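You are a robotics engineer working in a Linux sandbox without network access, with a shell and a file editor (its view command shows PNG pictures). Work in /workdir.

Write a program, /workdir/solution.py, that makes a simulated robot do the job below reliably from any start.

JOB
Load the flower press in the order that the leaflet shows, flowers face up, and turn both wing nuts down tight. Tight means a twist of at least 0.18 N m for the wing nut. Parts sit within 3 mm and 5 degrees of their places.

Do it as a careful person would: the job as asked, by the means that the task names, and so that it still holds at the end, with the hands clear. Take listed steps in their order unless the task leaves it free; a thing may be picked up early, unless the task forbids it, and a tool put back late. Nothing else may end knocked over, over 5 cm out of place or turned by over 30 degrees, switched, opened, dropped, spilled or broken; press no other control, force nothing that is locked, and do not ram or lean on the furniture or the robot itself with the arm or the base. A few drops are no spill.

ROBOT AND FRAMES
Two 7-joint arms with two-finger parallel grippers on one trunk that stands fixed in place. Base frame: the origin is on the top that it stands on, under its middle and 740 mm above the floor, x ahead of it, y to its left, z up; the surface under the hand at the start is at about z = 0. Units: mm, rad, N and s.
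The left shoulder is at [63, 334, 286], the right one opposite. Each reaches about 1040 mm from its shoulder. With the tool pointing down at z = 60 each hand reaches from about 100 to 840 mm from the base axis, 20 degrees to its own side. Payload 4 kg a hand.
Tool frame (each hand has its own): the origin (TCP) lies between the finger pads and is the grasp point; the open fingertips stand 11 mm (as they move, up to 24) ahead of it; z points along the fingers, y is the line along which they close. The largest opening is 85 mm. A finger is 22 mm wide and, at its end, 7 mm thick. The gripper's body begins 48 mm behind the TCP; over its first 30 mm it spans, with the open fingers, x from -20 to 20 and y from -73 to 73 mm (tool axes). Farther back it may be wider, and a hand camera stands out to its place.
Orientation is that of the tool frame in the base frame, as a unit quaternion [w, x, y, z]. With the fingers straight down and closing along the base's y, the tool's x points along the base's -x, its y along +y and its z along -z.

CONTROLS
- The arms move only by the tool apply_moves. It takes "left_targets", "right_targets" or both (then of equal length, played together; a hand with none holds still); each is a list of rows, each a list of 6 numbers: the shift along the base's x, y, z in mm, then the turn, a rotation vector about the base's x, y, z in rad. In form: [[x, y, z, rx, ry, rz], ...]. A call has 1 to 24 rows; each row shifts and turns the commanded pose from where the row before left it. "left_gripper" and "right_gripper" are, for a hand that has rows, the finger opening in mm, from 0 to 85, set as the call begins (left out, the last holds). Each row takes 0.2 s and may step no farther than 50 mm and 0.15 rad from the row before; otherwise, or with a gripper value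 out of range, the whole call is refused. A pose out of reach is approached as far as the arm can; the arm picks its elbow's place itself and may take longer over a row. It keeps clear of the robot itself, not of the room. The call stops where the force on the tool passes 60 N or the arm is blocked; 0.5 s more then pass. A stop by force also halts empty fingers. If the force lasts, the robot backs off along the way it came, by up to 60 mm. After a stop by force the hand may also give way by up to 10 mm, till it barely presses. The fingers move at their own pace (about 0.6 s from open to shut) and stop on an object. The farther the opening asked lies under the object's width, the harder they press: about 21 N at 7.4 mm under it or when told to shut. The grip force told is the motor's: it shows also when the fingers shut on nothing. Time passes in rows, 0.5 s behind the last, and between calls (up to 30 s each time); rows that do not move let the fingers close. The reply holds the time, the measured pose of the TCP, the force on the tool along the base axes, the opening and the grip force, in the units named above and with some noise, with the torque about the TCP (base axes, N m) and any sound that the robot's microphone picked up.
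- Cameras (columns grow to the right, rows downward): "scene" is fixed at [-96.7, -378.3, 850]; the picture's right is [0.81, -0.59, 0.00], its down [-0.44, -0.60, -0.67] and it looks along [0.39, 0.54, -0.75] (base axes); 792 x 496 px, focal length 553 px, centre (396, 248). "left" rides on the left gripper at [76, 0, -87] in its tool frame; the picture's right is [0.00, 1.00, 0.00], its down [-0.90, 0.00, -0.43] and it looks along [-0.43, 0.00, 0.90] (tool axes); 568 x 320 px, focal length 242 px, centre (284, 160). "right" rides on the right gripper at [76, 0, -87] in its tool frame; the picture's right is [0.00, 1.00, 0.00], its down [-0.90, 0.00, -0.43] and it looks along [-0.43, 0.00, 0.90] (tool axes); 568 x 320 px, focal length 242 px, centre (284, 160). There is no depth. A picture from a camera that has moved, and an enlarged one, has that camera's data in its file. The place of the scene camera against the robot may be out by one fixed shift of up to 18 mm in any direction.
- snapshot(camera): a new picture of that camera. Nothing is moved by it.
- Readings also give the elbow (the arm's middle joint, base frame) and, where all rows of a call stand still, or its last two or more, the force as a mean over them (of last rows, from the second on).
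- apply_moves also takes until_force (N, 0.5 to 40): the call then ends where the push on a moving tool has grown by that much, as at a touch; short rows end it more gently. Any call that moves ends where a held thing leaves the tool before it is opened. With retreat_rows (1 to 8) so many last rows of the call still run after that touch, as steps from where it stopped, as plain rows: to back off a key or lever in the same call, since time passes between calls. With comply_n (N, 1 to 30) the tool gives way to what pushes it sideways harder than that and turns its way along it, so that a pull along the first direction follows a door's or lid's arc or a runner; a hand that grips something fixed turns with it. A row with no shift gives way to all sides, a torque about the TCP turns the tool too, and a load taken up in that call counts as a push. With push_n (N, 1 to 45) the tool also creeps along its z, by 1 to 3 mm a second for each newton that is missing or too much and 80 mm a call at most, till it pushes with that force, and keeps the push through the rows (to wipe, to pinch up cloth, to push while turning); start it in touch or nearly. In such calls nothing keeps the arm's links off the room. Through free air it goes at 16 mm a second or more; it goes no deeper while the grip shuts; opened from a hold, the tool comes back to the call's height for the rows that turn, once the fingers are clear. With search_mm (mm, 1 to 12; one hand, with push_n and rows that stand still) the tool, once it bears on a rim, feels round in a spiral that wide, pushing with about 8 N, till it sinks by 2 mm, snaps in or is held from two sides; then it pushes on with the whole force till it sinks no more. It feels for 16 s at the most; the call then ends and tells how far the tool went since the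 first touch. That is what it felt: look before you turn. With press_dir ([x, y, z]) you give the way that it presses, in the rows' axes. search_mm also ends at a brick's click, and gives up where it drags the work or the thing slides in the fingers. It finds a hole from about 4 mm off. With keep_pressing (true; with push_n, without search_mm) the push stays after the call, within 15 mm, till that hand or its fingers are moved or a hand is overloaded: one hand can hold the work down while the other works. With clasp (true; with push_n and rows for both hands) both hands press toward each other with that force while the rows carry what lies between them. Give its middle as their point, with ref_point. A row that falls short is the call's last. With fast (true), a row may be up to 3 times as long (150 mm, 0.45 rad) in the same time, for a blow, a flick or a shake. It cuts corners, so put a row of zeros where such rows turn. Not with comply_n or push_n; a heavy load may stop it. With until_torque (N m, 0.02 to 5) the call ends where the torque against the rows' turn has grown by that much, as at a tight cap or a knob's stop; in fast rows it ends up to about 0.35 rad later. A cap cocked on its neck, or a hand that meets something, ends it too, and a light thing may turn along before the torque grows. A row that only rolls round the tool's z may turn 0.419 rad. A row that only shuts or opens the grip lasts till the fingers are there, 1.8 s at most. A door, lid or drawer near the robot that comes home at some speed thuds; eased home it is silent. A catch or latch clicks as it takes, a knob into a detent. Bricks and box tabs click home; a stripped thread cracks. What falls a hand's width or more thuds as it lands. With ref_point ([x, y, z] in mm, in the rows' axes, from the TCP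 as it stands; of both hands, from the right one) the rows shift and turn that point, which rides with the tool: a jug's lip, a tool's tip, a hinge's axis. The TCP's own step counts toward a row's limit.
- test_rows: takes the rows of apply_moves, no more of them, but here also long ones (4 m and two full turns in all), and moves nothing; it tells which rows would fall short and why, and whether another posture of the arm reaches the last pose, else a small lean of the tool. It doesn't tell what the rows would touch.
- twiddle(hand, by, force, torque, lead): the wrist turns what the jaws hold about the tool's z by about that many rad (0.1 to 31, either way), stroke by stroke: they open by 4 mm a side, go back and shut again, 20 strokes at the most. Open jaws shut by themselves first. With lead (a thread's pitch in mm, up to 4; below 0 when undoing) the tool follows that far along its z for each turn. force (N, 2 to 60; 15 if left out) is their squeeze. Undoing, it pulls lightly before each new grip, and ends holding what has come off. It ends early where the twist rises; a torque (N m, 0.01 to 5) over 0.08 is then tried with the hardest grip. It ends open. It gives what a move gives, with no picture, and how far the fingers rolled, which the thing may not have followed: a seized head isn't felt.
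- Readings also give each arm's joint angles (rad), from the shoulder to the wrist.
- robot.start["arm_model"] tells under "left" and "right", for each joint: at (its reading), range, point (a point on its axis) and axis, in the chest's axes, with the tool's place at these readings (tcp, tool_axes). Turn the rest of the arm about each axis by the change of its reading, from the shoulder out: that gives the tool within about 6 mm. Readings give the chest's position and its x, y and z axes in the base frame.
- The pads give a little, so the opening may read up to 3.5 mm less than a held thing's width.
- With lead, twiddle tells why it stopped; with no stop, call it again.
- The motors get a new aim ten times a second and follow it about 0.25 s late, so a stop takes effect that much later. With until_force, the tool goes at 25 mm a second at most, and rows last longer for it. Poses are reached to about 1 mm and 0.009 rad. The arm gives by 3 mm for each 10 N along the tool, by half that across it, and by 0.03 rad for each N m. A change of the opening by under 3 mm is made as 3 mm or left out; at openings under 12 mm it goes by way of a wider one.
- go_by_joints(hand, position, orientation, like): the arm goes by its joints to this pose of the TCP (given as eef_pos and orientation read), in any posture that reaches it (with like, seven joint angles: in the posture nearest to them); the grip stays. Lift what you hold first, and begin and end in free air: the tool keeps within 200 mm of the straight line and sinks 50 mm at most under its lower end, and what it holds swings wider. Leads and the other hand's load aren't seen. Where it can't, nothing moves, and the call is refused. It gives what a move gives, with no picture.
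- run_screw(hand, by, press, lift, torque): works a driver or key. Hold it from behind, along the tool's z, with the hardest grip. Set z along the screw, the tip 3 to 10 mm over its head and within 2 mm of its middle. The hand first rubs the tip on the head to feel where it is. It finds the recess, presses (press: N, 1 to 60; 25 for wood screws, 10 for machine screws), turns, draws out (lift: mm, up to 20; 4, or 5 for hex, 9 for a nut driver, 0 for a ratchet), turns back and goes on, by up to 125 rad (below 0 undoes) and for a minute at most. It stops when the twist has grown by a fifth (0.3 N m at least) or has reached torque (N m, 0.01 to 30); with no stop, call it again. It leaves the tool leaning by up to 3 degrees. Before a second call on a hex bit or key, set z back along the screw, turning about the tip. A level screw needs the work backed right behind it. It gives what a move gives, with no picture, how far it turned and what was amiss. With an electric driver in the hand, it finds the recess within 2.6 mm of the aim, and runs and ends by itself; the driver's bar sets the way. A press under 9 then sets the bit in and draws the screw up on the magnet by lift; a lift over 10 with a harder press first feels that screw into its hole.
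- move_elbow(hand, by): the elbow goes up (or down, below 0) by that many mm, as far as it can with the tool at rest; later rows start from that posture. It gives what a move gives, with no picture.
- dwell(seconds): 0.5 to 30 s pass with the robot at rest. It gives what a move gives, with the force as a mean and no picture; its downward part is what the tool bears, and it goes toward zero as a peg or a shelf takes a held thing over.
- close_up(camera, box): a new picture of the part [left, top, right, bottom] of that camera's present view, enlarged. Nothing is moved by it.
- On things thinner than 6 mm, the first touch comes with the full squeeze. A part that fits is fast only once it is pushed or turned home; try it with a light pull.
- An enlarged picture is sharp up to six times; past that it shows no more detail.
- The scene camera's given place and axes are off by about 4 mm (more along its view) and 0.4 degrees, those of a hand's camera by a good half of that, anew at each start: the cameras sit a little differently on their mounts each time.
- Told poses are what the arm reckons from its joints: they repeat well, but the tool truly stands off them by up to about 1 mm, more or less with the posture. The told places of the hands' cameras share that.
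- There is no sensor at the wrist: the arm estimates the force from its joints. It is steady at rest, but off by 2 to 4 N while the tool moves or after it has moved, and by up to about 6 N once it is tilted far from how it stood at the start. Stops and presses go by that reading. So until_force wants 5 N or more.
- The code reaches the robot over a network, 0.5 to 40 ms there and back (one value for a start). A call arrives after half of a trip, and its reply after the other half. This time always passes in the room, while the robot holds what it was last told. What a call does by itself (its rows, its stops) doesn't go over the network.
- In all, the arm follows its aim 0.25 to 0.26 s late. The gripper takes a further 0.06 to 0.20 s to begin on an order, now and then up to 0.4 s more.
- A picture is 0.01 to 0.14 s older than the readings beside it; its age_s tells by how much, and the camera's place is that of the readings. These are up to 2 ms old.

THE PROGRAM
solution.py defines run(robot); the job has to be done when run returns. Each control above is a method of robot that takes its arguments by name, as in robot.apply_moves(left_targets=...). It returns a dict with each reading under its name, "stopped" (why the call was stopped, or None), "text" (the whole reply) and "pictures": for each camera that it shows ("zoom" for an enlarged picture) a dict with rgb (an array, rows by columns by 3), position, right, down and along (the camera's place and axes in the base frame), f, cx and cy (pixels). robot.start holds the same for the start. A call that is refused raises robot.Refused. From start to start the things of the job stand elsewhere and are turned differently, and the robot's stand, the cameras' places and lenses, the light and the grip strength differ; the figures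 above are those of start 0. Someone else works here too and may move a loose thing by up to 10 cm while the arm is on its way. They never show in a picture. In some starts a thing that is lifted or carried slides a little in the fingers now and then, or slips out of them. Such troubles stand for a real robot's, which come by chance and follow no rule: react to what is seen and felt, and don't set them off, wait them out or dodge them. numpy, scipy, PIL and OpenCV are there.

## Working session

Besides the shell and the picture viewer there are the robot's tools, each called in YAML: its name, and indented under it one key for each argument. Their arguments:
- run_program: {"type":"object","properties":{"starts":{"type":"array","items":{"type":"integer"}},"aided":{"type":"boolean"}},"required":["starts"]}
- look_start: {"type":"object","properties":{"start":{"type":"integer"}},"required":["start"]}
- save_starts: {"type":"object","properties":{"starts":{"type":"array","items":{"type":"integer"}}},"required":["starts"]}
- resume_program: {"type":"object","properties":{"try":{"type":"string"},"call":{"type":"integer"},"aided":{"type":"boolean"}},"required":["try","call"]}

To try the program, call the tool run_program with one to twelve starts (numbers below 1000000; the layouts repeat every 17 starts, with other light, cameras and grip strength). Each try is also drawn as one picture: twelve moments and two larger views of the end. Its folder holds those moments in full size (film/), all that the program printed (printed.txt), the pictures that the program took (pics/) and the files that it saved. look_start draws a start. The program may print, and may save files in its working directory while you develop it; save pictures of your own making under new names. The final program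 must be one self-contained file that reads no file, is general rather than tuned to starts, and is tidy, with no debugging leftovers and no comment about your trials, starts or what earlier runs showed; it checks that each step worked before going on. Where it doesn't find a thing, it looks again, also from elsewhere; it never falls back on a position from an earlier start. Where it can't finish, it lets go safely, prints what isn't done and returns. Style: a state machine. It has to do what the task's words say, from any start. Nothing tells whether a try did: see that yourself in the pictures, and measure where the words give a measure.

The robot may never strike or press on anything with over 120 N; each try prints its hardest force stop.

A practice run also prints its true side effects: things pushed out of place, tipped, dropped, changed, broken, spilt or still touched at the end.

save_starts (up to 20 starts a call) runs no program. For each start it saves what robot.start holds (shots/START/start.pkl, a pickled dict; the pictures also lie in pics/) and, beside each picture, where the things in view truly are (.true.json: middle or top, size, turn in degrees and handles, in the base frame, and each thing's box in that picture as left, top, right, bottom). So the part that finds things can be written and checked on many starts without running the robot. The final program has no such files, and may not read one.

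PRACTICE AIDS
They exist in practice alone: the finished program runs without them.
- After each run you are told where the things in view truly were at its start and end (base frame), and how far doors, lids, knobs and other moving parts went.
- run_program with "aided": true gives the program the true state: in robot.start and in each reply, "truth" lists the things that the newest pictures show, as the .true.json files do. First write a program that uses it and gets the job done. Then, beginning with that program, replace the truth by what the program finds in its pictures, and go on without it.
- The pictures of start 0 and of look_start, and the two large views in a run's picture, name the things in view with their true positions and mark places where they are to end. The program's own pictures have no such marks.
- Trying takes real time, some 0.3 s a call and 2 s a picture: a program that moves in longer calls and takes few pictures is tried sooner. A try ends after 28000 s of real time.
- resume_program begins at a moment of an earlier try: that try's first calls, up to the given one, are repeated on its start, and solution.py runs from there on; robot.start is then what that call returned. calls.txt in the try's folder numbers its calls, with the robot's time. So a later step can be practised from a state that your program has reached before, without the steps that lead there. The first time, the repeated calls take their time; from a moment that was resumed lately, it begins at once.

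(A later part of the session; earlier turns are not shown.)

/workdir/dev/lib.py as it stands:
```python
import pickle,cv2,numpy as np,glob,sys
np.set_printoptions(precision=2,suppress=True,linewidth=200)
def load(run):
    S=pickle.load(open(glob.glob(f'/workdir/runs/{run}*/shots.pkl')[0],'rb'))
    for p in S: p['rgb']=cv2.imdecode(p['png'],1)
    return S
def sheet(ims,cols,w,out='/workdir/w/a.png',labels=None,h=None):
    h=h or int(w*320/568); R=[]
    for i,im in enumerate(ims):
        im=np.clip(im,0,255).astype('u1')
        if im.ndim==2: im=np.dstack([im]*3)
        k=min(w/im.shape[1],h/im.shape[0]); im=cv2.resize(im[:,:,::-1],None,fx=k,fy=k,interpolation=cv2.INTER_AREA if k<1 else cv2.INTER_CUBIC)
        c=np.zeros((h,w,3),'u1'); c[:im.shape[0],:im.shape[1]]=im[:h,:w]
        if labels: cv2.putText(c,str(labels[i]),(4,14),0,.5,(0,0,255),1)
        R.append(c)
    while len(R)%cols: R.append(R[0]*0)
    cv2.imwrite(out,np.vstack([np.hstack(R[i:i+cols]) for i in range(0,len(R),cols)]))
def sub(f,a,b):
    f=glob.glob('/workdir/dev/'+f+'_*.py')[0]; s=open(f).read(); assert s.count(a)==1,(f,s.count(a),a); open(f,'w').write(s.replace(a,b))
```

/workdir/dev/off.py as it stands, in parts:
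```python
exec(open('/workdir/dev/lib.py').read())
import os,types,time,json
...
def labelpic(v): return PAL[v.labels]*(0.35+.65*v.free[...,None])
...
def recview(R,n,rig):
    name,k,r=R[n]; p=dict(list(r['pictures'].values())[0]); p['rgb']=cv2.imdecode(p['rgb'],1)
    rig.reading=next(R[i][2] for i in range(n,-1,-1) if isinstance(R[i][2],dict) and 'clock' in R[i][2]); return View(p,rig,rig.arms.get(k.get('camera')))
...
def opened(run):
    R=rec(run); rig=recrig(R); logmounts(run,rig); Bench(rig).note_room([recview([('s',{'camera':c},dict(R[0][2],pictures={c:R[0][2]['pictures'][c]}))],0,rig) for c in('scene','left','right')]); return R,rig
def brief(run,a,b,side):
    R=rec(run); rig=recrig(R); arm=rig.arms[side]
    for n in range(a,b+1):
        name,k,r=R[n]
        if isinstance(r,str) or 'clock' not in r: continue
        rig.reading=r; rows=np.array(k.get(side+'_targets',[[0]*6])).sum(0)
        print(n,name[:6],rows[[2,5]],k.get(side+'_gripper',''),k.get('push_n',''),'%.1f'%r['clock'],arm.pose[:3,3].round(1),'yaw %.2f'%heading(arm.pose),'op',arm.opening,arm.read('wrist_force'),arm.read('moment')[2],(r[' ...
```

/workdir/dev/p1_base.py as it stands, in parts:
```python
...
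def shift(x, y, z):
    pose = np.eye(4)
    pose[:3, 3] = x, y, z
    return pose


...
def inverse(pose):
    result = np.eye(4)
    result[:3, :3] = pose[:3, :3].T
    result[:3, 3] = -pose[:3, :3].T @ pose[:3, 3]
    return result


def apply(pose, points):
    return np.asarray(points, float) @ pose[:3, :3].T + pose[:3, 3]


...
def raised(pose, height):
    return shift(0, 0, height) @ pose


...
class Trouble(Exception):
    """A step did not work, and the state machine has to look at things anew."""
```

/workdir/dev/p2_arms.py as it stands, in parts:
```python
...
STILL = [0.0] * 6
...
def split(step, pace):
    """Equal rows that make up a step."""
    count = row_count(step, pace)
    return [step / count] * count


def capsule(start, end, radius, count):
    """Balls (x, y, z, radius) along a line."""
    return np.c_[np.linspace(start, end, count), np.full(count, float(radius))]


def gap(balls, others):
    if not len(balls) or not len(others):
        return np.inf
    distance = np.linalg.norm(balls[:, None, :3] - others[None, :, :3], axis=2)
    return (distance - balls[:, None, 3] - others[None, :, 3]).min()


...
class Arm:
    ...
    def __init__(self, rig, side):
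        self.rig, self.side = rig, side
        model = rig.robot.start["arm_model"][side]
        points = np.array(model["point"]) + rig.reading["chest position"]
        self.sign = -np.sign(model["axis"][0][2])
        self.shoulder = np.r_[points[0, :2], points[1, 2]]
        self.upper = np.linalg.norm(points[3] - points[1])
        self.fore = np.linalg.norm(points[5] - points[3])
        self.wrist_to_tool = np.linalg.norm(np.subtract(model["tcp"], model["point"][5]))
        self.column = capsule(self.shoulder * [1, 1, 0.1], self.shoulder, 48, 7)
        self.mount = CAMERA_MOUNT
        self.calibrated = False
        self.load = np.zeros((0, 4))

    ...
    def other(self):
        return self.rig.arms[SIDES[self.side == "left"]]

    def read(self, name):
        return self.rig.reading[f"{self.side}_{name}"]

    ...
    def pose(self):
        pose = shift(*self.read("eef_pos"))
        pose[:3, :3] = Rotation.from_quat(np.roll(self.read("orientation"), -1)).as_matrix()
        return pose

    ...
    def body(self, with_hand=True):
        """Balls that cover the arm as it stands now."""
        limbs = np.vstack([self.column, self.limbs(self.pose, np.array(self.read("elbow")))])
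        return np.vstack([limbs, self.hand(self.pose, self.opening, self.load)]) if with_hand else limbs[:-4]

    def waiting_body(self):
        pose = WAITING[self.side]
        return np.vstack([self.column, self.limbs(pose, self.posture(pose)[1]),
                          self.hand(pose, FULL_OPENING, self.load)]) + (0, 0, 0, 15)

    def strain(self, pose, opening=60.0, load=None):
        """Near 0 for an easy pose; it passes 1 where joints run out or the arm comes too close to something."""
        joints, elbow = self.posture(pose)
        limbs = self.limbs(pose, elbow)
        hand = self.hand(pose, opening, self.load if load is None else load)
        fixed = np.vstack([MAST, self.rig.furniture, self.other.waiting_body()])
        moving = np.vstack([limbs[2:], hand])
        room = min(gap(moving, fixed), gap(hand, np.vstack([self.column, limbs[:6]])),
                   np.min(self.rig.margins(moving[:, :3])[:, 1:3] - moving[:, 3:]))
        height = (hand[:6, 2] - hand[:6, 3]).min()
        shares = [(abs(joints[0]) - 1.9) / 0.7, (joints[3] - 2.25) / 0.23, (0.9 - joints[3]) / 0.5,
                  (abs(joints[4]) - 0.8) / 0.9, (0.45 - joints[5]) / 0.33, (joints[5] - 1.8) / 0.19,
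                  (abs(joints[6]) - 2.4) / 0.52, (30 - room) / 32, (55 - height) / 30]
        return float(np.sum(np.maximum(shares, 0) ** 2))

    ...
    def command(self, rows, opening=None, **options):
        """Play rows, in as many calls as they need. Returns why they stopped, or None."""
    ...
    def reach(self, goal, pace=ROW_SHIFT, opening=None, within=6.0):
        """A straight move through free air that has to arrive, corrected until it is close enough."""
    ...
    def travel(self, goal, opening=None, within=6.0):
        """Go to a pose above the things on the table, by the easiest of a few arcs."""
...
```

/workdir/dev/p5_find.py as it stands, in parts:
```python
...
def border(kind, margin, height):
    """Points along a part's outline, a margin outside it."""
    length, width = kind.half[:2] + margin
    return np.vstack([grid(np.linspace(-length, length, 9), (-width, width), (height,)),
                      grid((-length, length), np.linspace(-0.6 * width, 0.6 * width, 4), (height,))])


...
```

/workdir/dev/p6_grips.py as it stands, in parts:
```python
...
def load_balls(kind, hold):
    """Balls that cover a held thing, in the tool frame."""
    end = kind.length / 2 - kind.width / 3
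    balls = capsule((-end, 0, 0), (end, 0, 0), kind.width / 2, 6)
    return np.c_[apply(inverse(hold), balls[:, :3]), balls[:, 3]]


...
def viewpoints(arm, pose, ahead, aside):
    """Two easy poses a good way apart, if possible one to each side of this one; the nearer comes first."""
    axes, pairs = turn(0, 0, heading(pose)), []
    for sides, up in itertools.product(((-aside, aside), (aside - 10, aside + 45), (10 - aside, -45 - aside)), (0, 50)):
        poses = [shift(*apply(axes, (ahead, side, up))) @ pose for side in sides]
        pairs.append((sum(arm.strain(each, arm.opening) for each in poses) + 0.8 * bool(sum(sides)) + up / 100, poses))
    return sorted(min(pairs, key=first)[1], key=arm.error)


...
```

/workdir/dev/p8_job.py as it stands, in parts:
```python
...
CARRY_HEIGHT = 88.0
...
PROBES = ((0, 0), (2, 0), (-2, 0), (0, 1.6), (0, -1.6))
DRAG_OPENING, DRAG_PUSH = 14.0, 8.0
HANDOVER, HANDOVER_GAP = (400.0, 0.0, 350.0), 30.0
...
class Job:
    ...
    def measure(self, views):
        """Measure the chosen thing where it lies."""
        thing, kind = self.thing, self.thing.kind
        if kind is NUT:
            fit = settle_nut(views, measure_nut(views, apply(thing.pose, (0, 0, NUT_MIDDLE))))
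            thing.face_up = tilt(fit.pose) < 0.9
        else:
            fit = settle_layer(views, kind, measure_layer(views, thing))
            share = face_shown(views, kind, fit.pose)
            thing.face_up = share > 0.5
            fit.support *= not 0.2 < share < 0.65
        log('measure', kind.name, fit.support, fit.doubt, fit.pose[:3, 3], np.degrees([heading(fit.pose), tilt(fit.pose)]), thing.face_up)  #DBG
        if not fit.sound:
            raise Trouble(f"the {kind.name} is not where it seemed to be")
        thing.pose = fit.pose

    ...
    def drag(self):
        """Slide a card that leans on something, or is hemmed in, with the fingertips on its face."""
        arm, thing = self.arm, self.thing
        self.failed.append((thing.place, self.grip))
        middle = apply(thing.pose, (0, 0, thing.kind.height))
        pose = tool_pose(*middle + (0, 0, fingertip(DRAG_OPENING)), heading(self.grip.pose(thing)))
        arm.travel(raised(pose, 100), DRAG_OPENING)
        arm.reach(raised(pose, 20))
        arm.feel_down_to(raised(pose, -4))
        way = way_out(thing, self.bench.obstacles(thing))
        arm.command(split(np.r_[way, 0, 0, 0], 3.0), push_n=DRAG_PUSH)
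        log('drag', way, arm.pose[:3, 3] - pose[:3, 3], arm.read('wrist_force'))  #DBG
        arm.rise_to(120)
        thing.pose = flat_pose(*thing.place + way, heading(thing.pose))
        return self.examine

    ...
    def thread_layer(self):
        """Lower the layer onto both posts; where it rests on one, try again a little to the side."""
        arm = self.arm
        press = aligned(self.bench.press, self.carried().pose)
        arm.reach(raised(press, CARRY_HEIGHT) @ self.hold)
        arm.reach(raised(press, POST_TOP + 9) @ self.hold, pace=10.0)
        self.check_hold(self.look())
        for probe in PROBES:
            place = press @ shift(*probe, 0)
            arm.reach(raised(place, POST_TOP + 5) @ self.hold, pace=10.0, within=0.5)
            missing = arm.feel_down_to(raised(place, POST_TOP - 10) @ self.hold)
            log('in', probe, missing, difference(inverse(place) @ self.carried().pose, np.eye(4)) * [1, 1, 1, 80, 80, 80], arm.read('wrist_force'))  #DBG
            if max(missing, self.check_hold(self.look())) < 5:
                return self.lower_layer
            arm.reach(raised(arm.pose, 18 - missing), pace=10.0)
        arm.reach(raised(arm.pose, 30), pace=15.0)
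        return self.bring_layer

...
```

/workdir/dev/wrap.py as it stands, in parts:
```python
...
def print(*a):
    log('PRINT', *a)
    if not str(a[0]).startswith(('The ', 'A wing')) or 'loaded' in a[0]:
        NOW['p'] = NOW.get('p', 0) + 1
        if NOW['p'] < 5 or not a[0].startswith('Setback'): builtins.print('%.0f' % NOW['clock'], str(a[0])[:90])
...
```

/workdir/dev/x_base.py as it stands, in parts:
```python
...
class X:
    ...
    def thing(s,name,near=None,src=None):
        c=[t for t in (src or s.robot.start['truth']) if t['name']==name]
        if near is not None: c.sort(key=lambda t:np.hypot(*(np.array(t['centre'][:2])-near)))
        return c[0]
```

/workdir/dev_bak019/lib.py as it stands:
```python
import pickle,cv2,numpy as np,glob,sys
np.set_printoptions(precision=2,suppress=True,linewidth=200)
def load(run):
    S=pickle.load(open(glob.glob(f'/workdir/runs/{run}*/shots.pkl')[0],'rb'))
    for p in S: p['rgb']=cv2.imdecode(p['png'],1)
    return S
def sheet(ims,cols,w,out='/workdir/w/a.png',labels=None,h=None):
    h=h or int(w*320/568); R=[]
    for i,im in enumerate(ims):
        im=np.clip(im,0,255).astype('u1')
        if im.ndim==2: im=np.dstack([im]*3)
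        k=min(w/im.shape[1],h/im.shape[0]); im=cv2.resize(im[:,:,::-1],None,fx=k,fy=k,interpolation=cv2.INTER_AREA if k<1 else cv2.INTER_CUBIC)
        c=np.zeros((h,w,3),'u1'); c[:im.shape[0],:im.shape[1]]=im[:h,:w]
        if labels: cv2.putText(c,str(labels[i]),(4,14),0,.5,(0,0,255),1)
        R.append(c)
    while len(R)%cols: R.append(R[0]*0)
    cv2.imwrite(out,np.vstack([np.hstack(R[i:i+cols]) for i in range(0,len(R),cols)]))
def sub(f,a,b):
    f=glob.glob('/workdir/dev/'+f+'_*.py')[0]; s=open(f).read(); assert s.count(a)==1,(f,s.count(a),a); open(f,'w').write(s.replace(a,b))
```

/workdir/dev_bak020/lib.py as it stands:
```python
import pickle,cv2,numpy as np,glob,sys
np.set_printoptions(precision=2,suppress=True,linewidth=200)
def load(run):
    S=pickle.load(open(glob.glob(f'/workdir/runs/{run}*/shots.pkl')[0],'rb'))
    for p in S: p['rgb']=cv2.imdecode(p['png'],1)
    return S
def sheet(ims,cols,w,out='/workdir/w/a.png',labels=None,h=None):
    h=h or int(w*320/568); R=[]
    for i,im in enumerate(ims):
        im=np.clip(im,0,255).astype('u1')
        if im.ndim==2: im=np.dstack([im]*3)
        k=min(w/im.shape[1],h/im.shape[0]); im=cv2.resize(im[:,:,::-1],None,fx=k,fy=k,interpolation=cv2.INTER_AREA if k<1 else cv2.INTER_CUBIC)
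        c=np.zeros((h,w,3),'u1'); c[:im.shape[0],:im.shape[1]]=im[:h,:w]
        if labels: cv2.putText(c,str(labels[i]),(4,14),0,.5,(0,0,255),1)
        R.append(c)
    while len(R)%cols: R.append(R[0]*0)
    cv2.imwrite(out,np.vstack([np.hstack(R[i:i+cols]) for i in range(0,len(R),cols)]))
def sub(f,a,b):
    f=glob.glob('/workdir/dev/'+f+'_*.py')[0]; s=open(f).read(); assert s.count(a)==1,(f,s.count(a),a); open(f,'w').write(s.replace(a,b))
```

View /workdir/w/a.png

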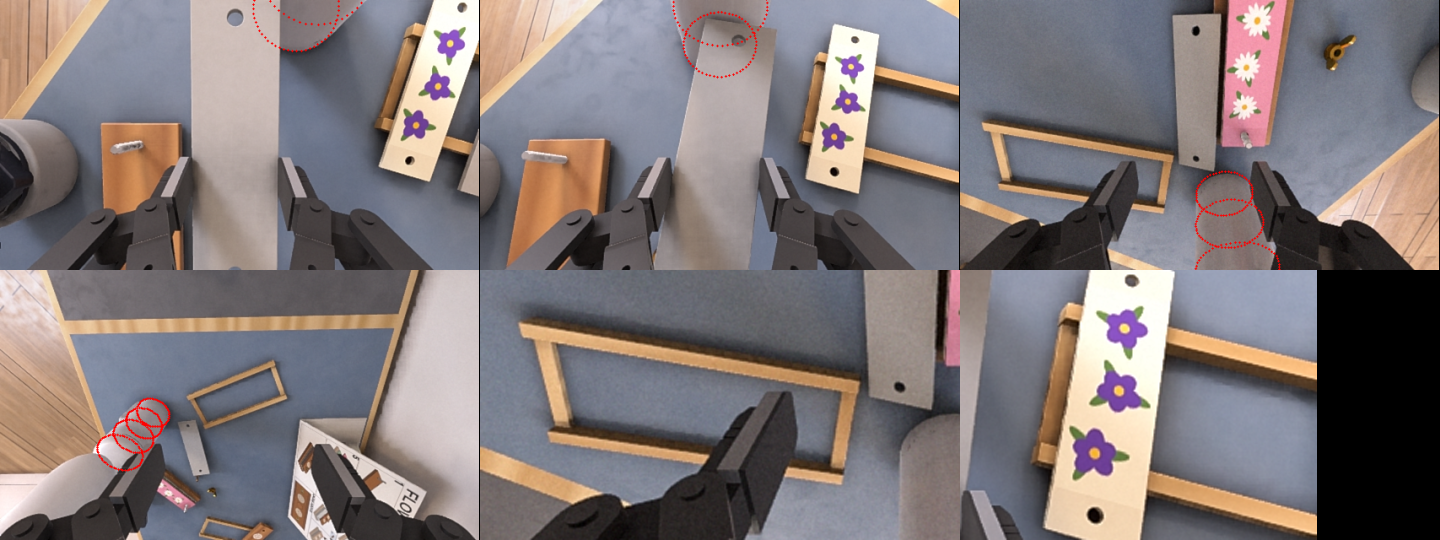

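```bash
cd /workdir && python3 - <<'E'
exec(open('dev/lib.py').read())
sub('p2','self.shoulder, 48, 7)','self.shoulder, 48, 13)')
sub('p2','''        hand = self.hand(pose, opening, self.load if load is None else load)
''','''        load = self.load if load is None else load
        hand = self.hand(pose, opening, load)
''')
sub('p2','''        height = (hand[:6, 2] - hand[:6, 3]).min()
''','''        # The robot keeps itself clear of its own body, but not what it carries.
        load_room = gap(hand[len(hand) - len(load):], np.vstack([fixed, self.column]))
        height = (hand[:6, 2] - hand[:6, 3]).min()
''')
sub('p2','(30 - room) / 32, (55','(30 - room) / 32, (28 - load_room) / 8, (55')
sub('p6','''    """Balls that cover a held thing, in the tool frame."""
    end = kind.length / 2 - kind.width / 3
    balls = capsule((-end, 0, 0), (end, 0, 0), kind.width / 2, 6)
    return np.c_[apply(inverse(hold), balls[:, :3]), balls[:, 3]]''','''    """Small balls round the edge of a held thing, in the tool frame."""
    points = apply(inverse(hold), border(kind, 0, kind.height / 2))
    return np.c_[points, np.full(len(points), 3.0)]''')
sub('p6','''    for sides, up in itertools.product(((-aside, aside), (aside - 10, aside + 45), (10 - aside, -45 - aside)), (0, 50)):
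        poses = [shift(*apply(axes, (ahead, side, up))) @ pose for side in sides]
        pairs.append((sum(arm.strain(each, arm.opening) for each in poses) + 0.8 * bool(sum(sides)) + up / 100, poses))
''','''    both_sides = (-aside, aside), (aside - 10, aside + 45), (10 - aside, -45 - aside)
    for sides, up, back in itertools.product(both_sides, (0, 50), (0, 30, 60, 90)):
        poses = [shift(*apply(axes, (ahead - back, side, up))) @ pose for side in sides]
        cost = 0.8 * bool(sum(sides)) + up / 100 + back / 120
        pairs.append((cost + sum(arm.strain(each, arm.opening) for each in poses), poses))
''')
sub('p8','''        arm.reach(raised(press, CARRY_HEIGHT) @ self.hold)
''','''        arm.travel(raised(press, CARRY_HEIGHT) @ self.hold)
''')
sub('p8','''        if not fit.sound:
            raise Trouble(f"the {held.kind.name} does not lie well''','''        if fit.support < 0.6:
            raise Trouble(f"the {held.kind.name} does not lie well''')
sub('p8','''        arm.command(split(np.r_[way, 0, 0, 0], 3.0), push_n=DRAG_PUSH)''','''        descent = -0.6 * way @ thing.pose[:3, 2] / thing.pose[2, 2]
        arm.command([STILL] * 3 + split(np.r_[way + (0, 0, descent), 0, 0, 0], 2.0), push_n=DRAG_PUSH)''')
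sub('p8','DRAG_OPENING, DRAG_PUSH = 14.0, 8.0','DRAG_OPENING, DRAG_PUSH = 14.0, 14.0')
sub('p8','''        middle = apply(thing.pose, (0, 0, thing.kind.height))
''','''        middle = apply(thing.pose, (0, np.clip(40 * thing.pose[2, 1], -8, 8), thing.kind.height))
''')
E
awk '$2>=690 && $2<=790' runs/021_start4/log.txt | grep -v "survey\|press " | cut -c1-130 | head -24; grep -B4 "Setback" runs/021_start1/log.txt runs/021_start10/log.txt -h | cut -c1-130; grep -h flange runs/021_start1/log.txt | cut -c18-50 | head -14 | tr '\n' ';'
```

```text
 650  690 STATE turn_nut
 658  694 stroke 12 [0.41 0.59 0.65] turned 0.00 F [-3.8, 4.4, 30.0] 14.70 [ 392.9 -112.    74.5] base 0.19 h 48.19
 662  698 STATE count_nut
 663  699 PRINT A wing nut is tight.
 663  699 STATE choose
 663  699 choose wing nut [ 298.85 -218.42    0.  ] True 1.56 left 0 -0.39 0 40
 663  699 STATE examine
 669  703 measure wing nut 0.92 0.00 [ 294.52 -221.89    0.  ] [46.43  0.  ] True
 669  703 STATE pick
 669  703 pick 1.62 0 -0.39 0 40
 676  711 PRINT Setback: the left hand falls short by 10 mm
 676  711 STATE recover
 686  724 STATE choose
 686  724 choose wing nut [ 294.67 -221.47    0.  ] True 3.02 left 0 2.75 0 32
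 686  724 STATE examine
 699  746 REFUSED go_by_joints it found no way there; nothing moved
 699  746 PRINT Setback: the left hand has no way there: it found no way there; nothing moved
 699  746 STATE recover
 711  763 STATE choose
 711  763 choose wing nut [ 294.76 -221.56    0.  ] True 4.07 right 0 -0.39 0 40
 711  763 STATE examine
 720  772 measure wing nut 0.91 0.00 [ 295.1  -220.86    0.  ] [46.93  0.  ] True
 720  772 STATE pick
 720  772 pick 4.03 0 -0.39 0 40
 758  768 measure wing nut 0.84 0.00 [277.53 -59.65   0.  ] [137.94   0.  ] True
 763  773 down -0.21 0.58
 765  776 STOP apply_moves stopped in row 5 (left hand): the force on the tool changed by as much as was asked; the commanded pose
 765  776 flange 29.80 24.40 18.40 [1.1, 0.0, 0.2]
 766  777 PRINT Setback: the fingers did not close on the wing nut as they should
--
 120  138 measure violet blotter 0.92 0.19 [195.17 419.08  12.  ] [110.94   0.  ] True
 120  138 STATE pick
 120  138 pick 1.26 0 0 0.35 68
 123  140 measure violet blotter 0.53 0.18 [195.05 419.13  12.  ] [110.95   0.  ] True
 123  140 PRINT Setback: the violet blotter is not where it seemed to be
--
 256  282 measure vent card 0.98 0.27 [276.86 450.4   12.  ] [110.99   0.  ] True
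 256  282 STATE pick
 256  282 pick 1.30 0 0 0.50 68
 259  285 measure vent card 0.43 0.19 [277.13 450.76  12.  ] [110.95   0.  ] True
 259  285 PRINT Setback: the vent card is not where it seemed to be
--
 345  375 measure wing nut 0.92 0.00 [127.09 186.99   0.  ] [48.8  0. ] True
 345  375 STATE pick
 345  375 pick 0.48 0 -0.39 0 40
 348  378 measure wing nut 0.00 0.00 [127.16 186.98   0.  ] [48.15  0.  ] True
 348  378 PRINT Setback: the wing nut is not where it seemed to be
30.20 25.20 18.40 [-0.8, 0.9, 0.6;85.30 80.70 18.00 [-0.8, 1.0, 0.1;82.70 79.50 18.00 [-1.3, 0.4, 1.8;82.10 79.00 18.00 [0.0, 1.4, 0.5];82.10 78.40 18.00 [-1.0, 0.9, 0.1;82.00 77.90 18.00 [-0.9, -0.3, 0.;81.00 77.10 18.00 [-1.3, 2.4, 0.7;80.10 76.50 18.00 [-0.4, 1.0, 0.4;79.80 75.80 18.00 [-0.6, 0.6, 1.8;78.90 75.40 18.00 [-0.5, 0.8, 0.9;79.00 74.90 18.00 [-2.0, -0.5, 0.;77.90 73.80 18.00 [-1.1, 0.2, 1.8;77.20 73.20 18.00 [-0.6, 1.1, 2.0;29.80 24.40 18.40 [1.1, 0.0, 0.2];
```

```bash
cd /workdir && python3 - <<'E'
exec(open('dev/off.py').read())
R,rig=opened('021_start4'); L=rig.arms['left']
for n in list(range(664,677))+list(range(696,699)):
    r=R[n][2]
    if isinstance(r,dict) and 'clock' in r and R[n][0]=='apply_moves':
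        rig.reading=r; print(n,L.pose[:3,3].round(),'gap %.0f'%gap(L.body(),L.other.body()),'model %.0f'%gap(L.body(),L.other.waiting_body()),'st %.1f'%L.strain(L.pose),[l[:110] for l in r['text'].split('\n') if 'short' in l or 'clear' in l][:1])
brief('021_start1',763,767,'left')
ims=[]
for run,n in [('021_start10',123),('021_start10',259),('021_start10',348),('021_start1',758)]:
    R,rig=opened(run); v=recview(R,n,rig); ims+=[v.rgb,labelpic(v)]
sheet(ims,4,380)
E
```

```text
664 [ 325. -195.  166.] gap -16 model -31 st 3.6 ['left hand out of reach, approached as far as the arm can: row 4 (row 4: the arm would meet the other arm; shor']
666 [ 308. -189.  129.] gap 18 model 3 st 0.7 []
668 [ 331. -140.  130.] gap 49 model 34 st 0.0 []
670 [ 298. -215.  130.] gap -3 model -18 st 2.2 ['left hand out of reach, approached as far as the arm can: row 6 (row 6: the arm would meet the other arm; shor']
673 [ 298. -215.  130.] gap -2 model -17 st 2.2 ['left hand out of reach, approached as far as the arm can: row 1 (row 1: the arm would meet the other arm; shor']
674 [ 298. -215.  130.] gap -2 model -17 st 2.2 ['left hand out of reach, approached as far as the arm can: row 1 (row 1: the arm would meet the other arm; shor']
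675 [ 298. -215.  130.] gap -2 model -17 st 2.2 ['left hand out of reach, approached as far as the arm can: row 1 (row 1: the arm would meet the other arm; shor']
676 [ 298. -215.  130.] gap -2 model -17 st 2.2 ['left hand out of reach, approached as far as the arm can: row 1 (row 1: the arm would meet the other arm; shor']
697 [ 374. -152.  203.] gap 20 model 5 st 0.6 ['left hand out of reach, approached as far as the arm can: row 1 (row 1: the arm would meet the other arm; shor']
698 [ 374. -152.  240.] gap 12 model -3 st 1.0 ['left hand out of reach, approached as far as the arm can: row 2 (row 2: the arm would meet the other arm; shor']
763 apply_ [-22.19  -0.01]   773.4 [277.2 -59.4  29.6] yaw -1.13 op 40.4 [1.2, -1.1, 1.6] 0.15 
764 apply_ [0. 0.] 18.3  774.3 [277.2 -59.7  29.8] yaw -1.13 op 18.4 [1.0, -1.3, 1.0] 0.18 
765 apply_ [-9.  0.]   776.0 [277.2 -59.9  24.4] yaw -1.13 op 18.4 [1.1, 0.0, 0.2] 0.15 stopped in row 5 (left ha
766 apply_ [0. 0.] 0.0  777.2 [277.2 -59.9  24.3] yaw -1.13 op 0.0 [1.2, -0.4, -0.5] 0.16 
767 apply_ [0.1 0. ]   778.1 [277.2 -60.   24.4] yaw -1.13 op 0.0 [1.4, -0.3, -0.6] 0.16 
```

View /workdir/w/a.png

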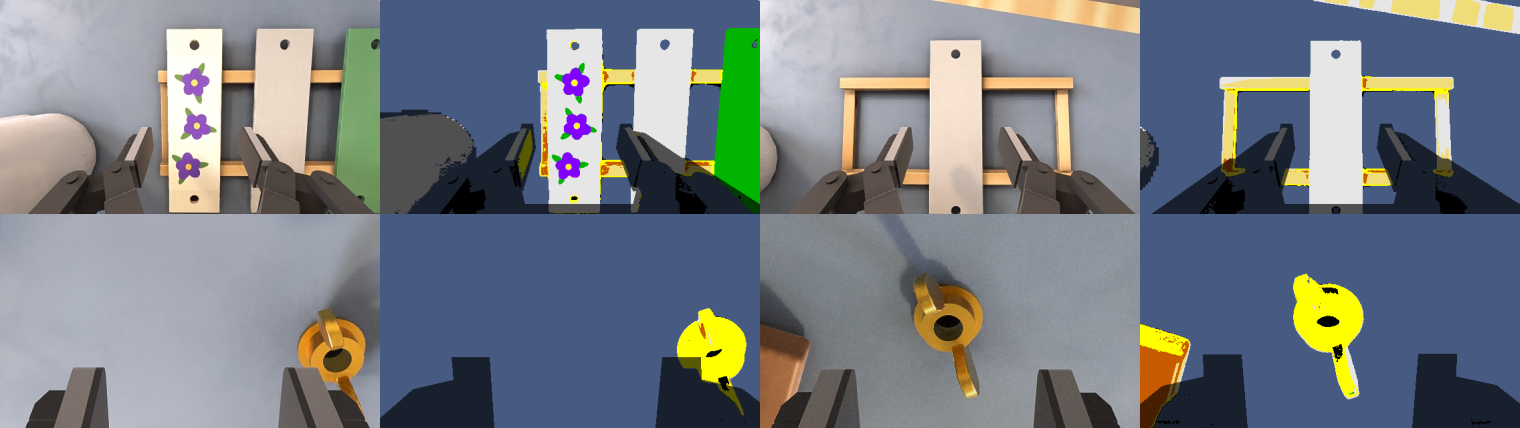

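```bash
cd /workdir && wc -l dev/p*.py && cat dev/build.sh
```

```text
  113 dev/p1_base.py
  327 dev/p2_arms.py
   96 dev/p3_kit.py
  139 dev/p4_views.py
  159 dev/p5_find.py
  124 dev/p5b_fit.py
  153 dev/p5c_shape.py
  136 dev/p6_grips.py
  191 dev/p7_bench.py
  581 dev/p8_job.py
 2019 total
# build.sh [final | extra dev file]
cd /workdir
if [ "$1" = final ]; then cat dev/p[1-8]*_*.py | grep -v '#DBG$' | sed 's/^\( *\)cost, /\1_, /' > solution.py
else cat dev/p[1-8]*_*.py $1 dev/wrap.py > solution.py; fi
python3 -m py_compile solution.py && wc -l solution.py
```

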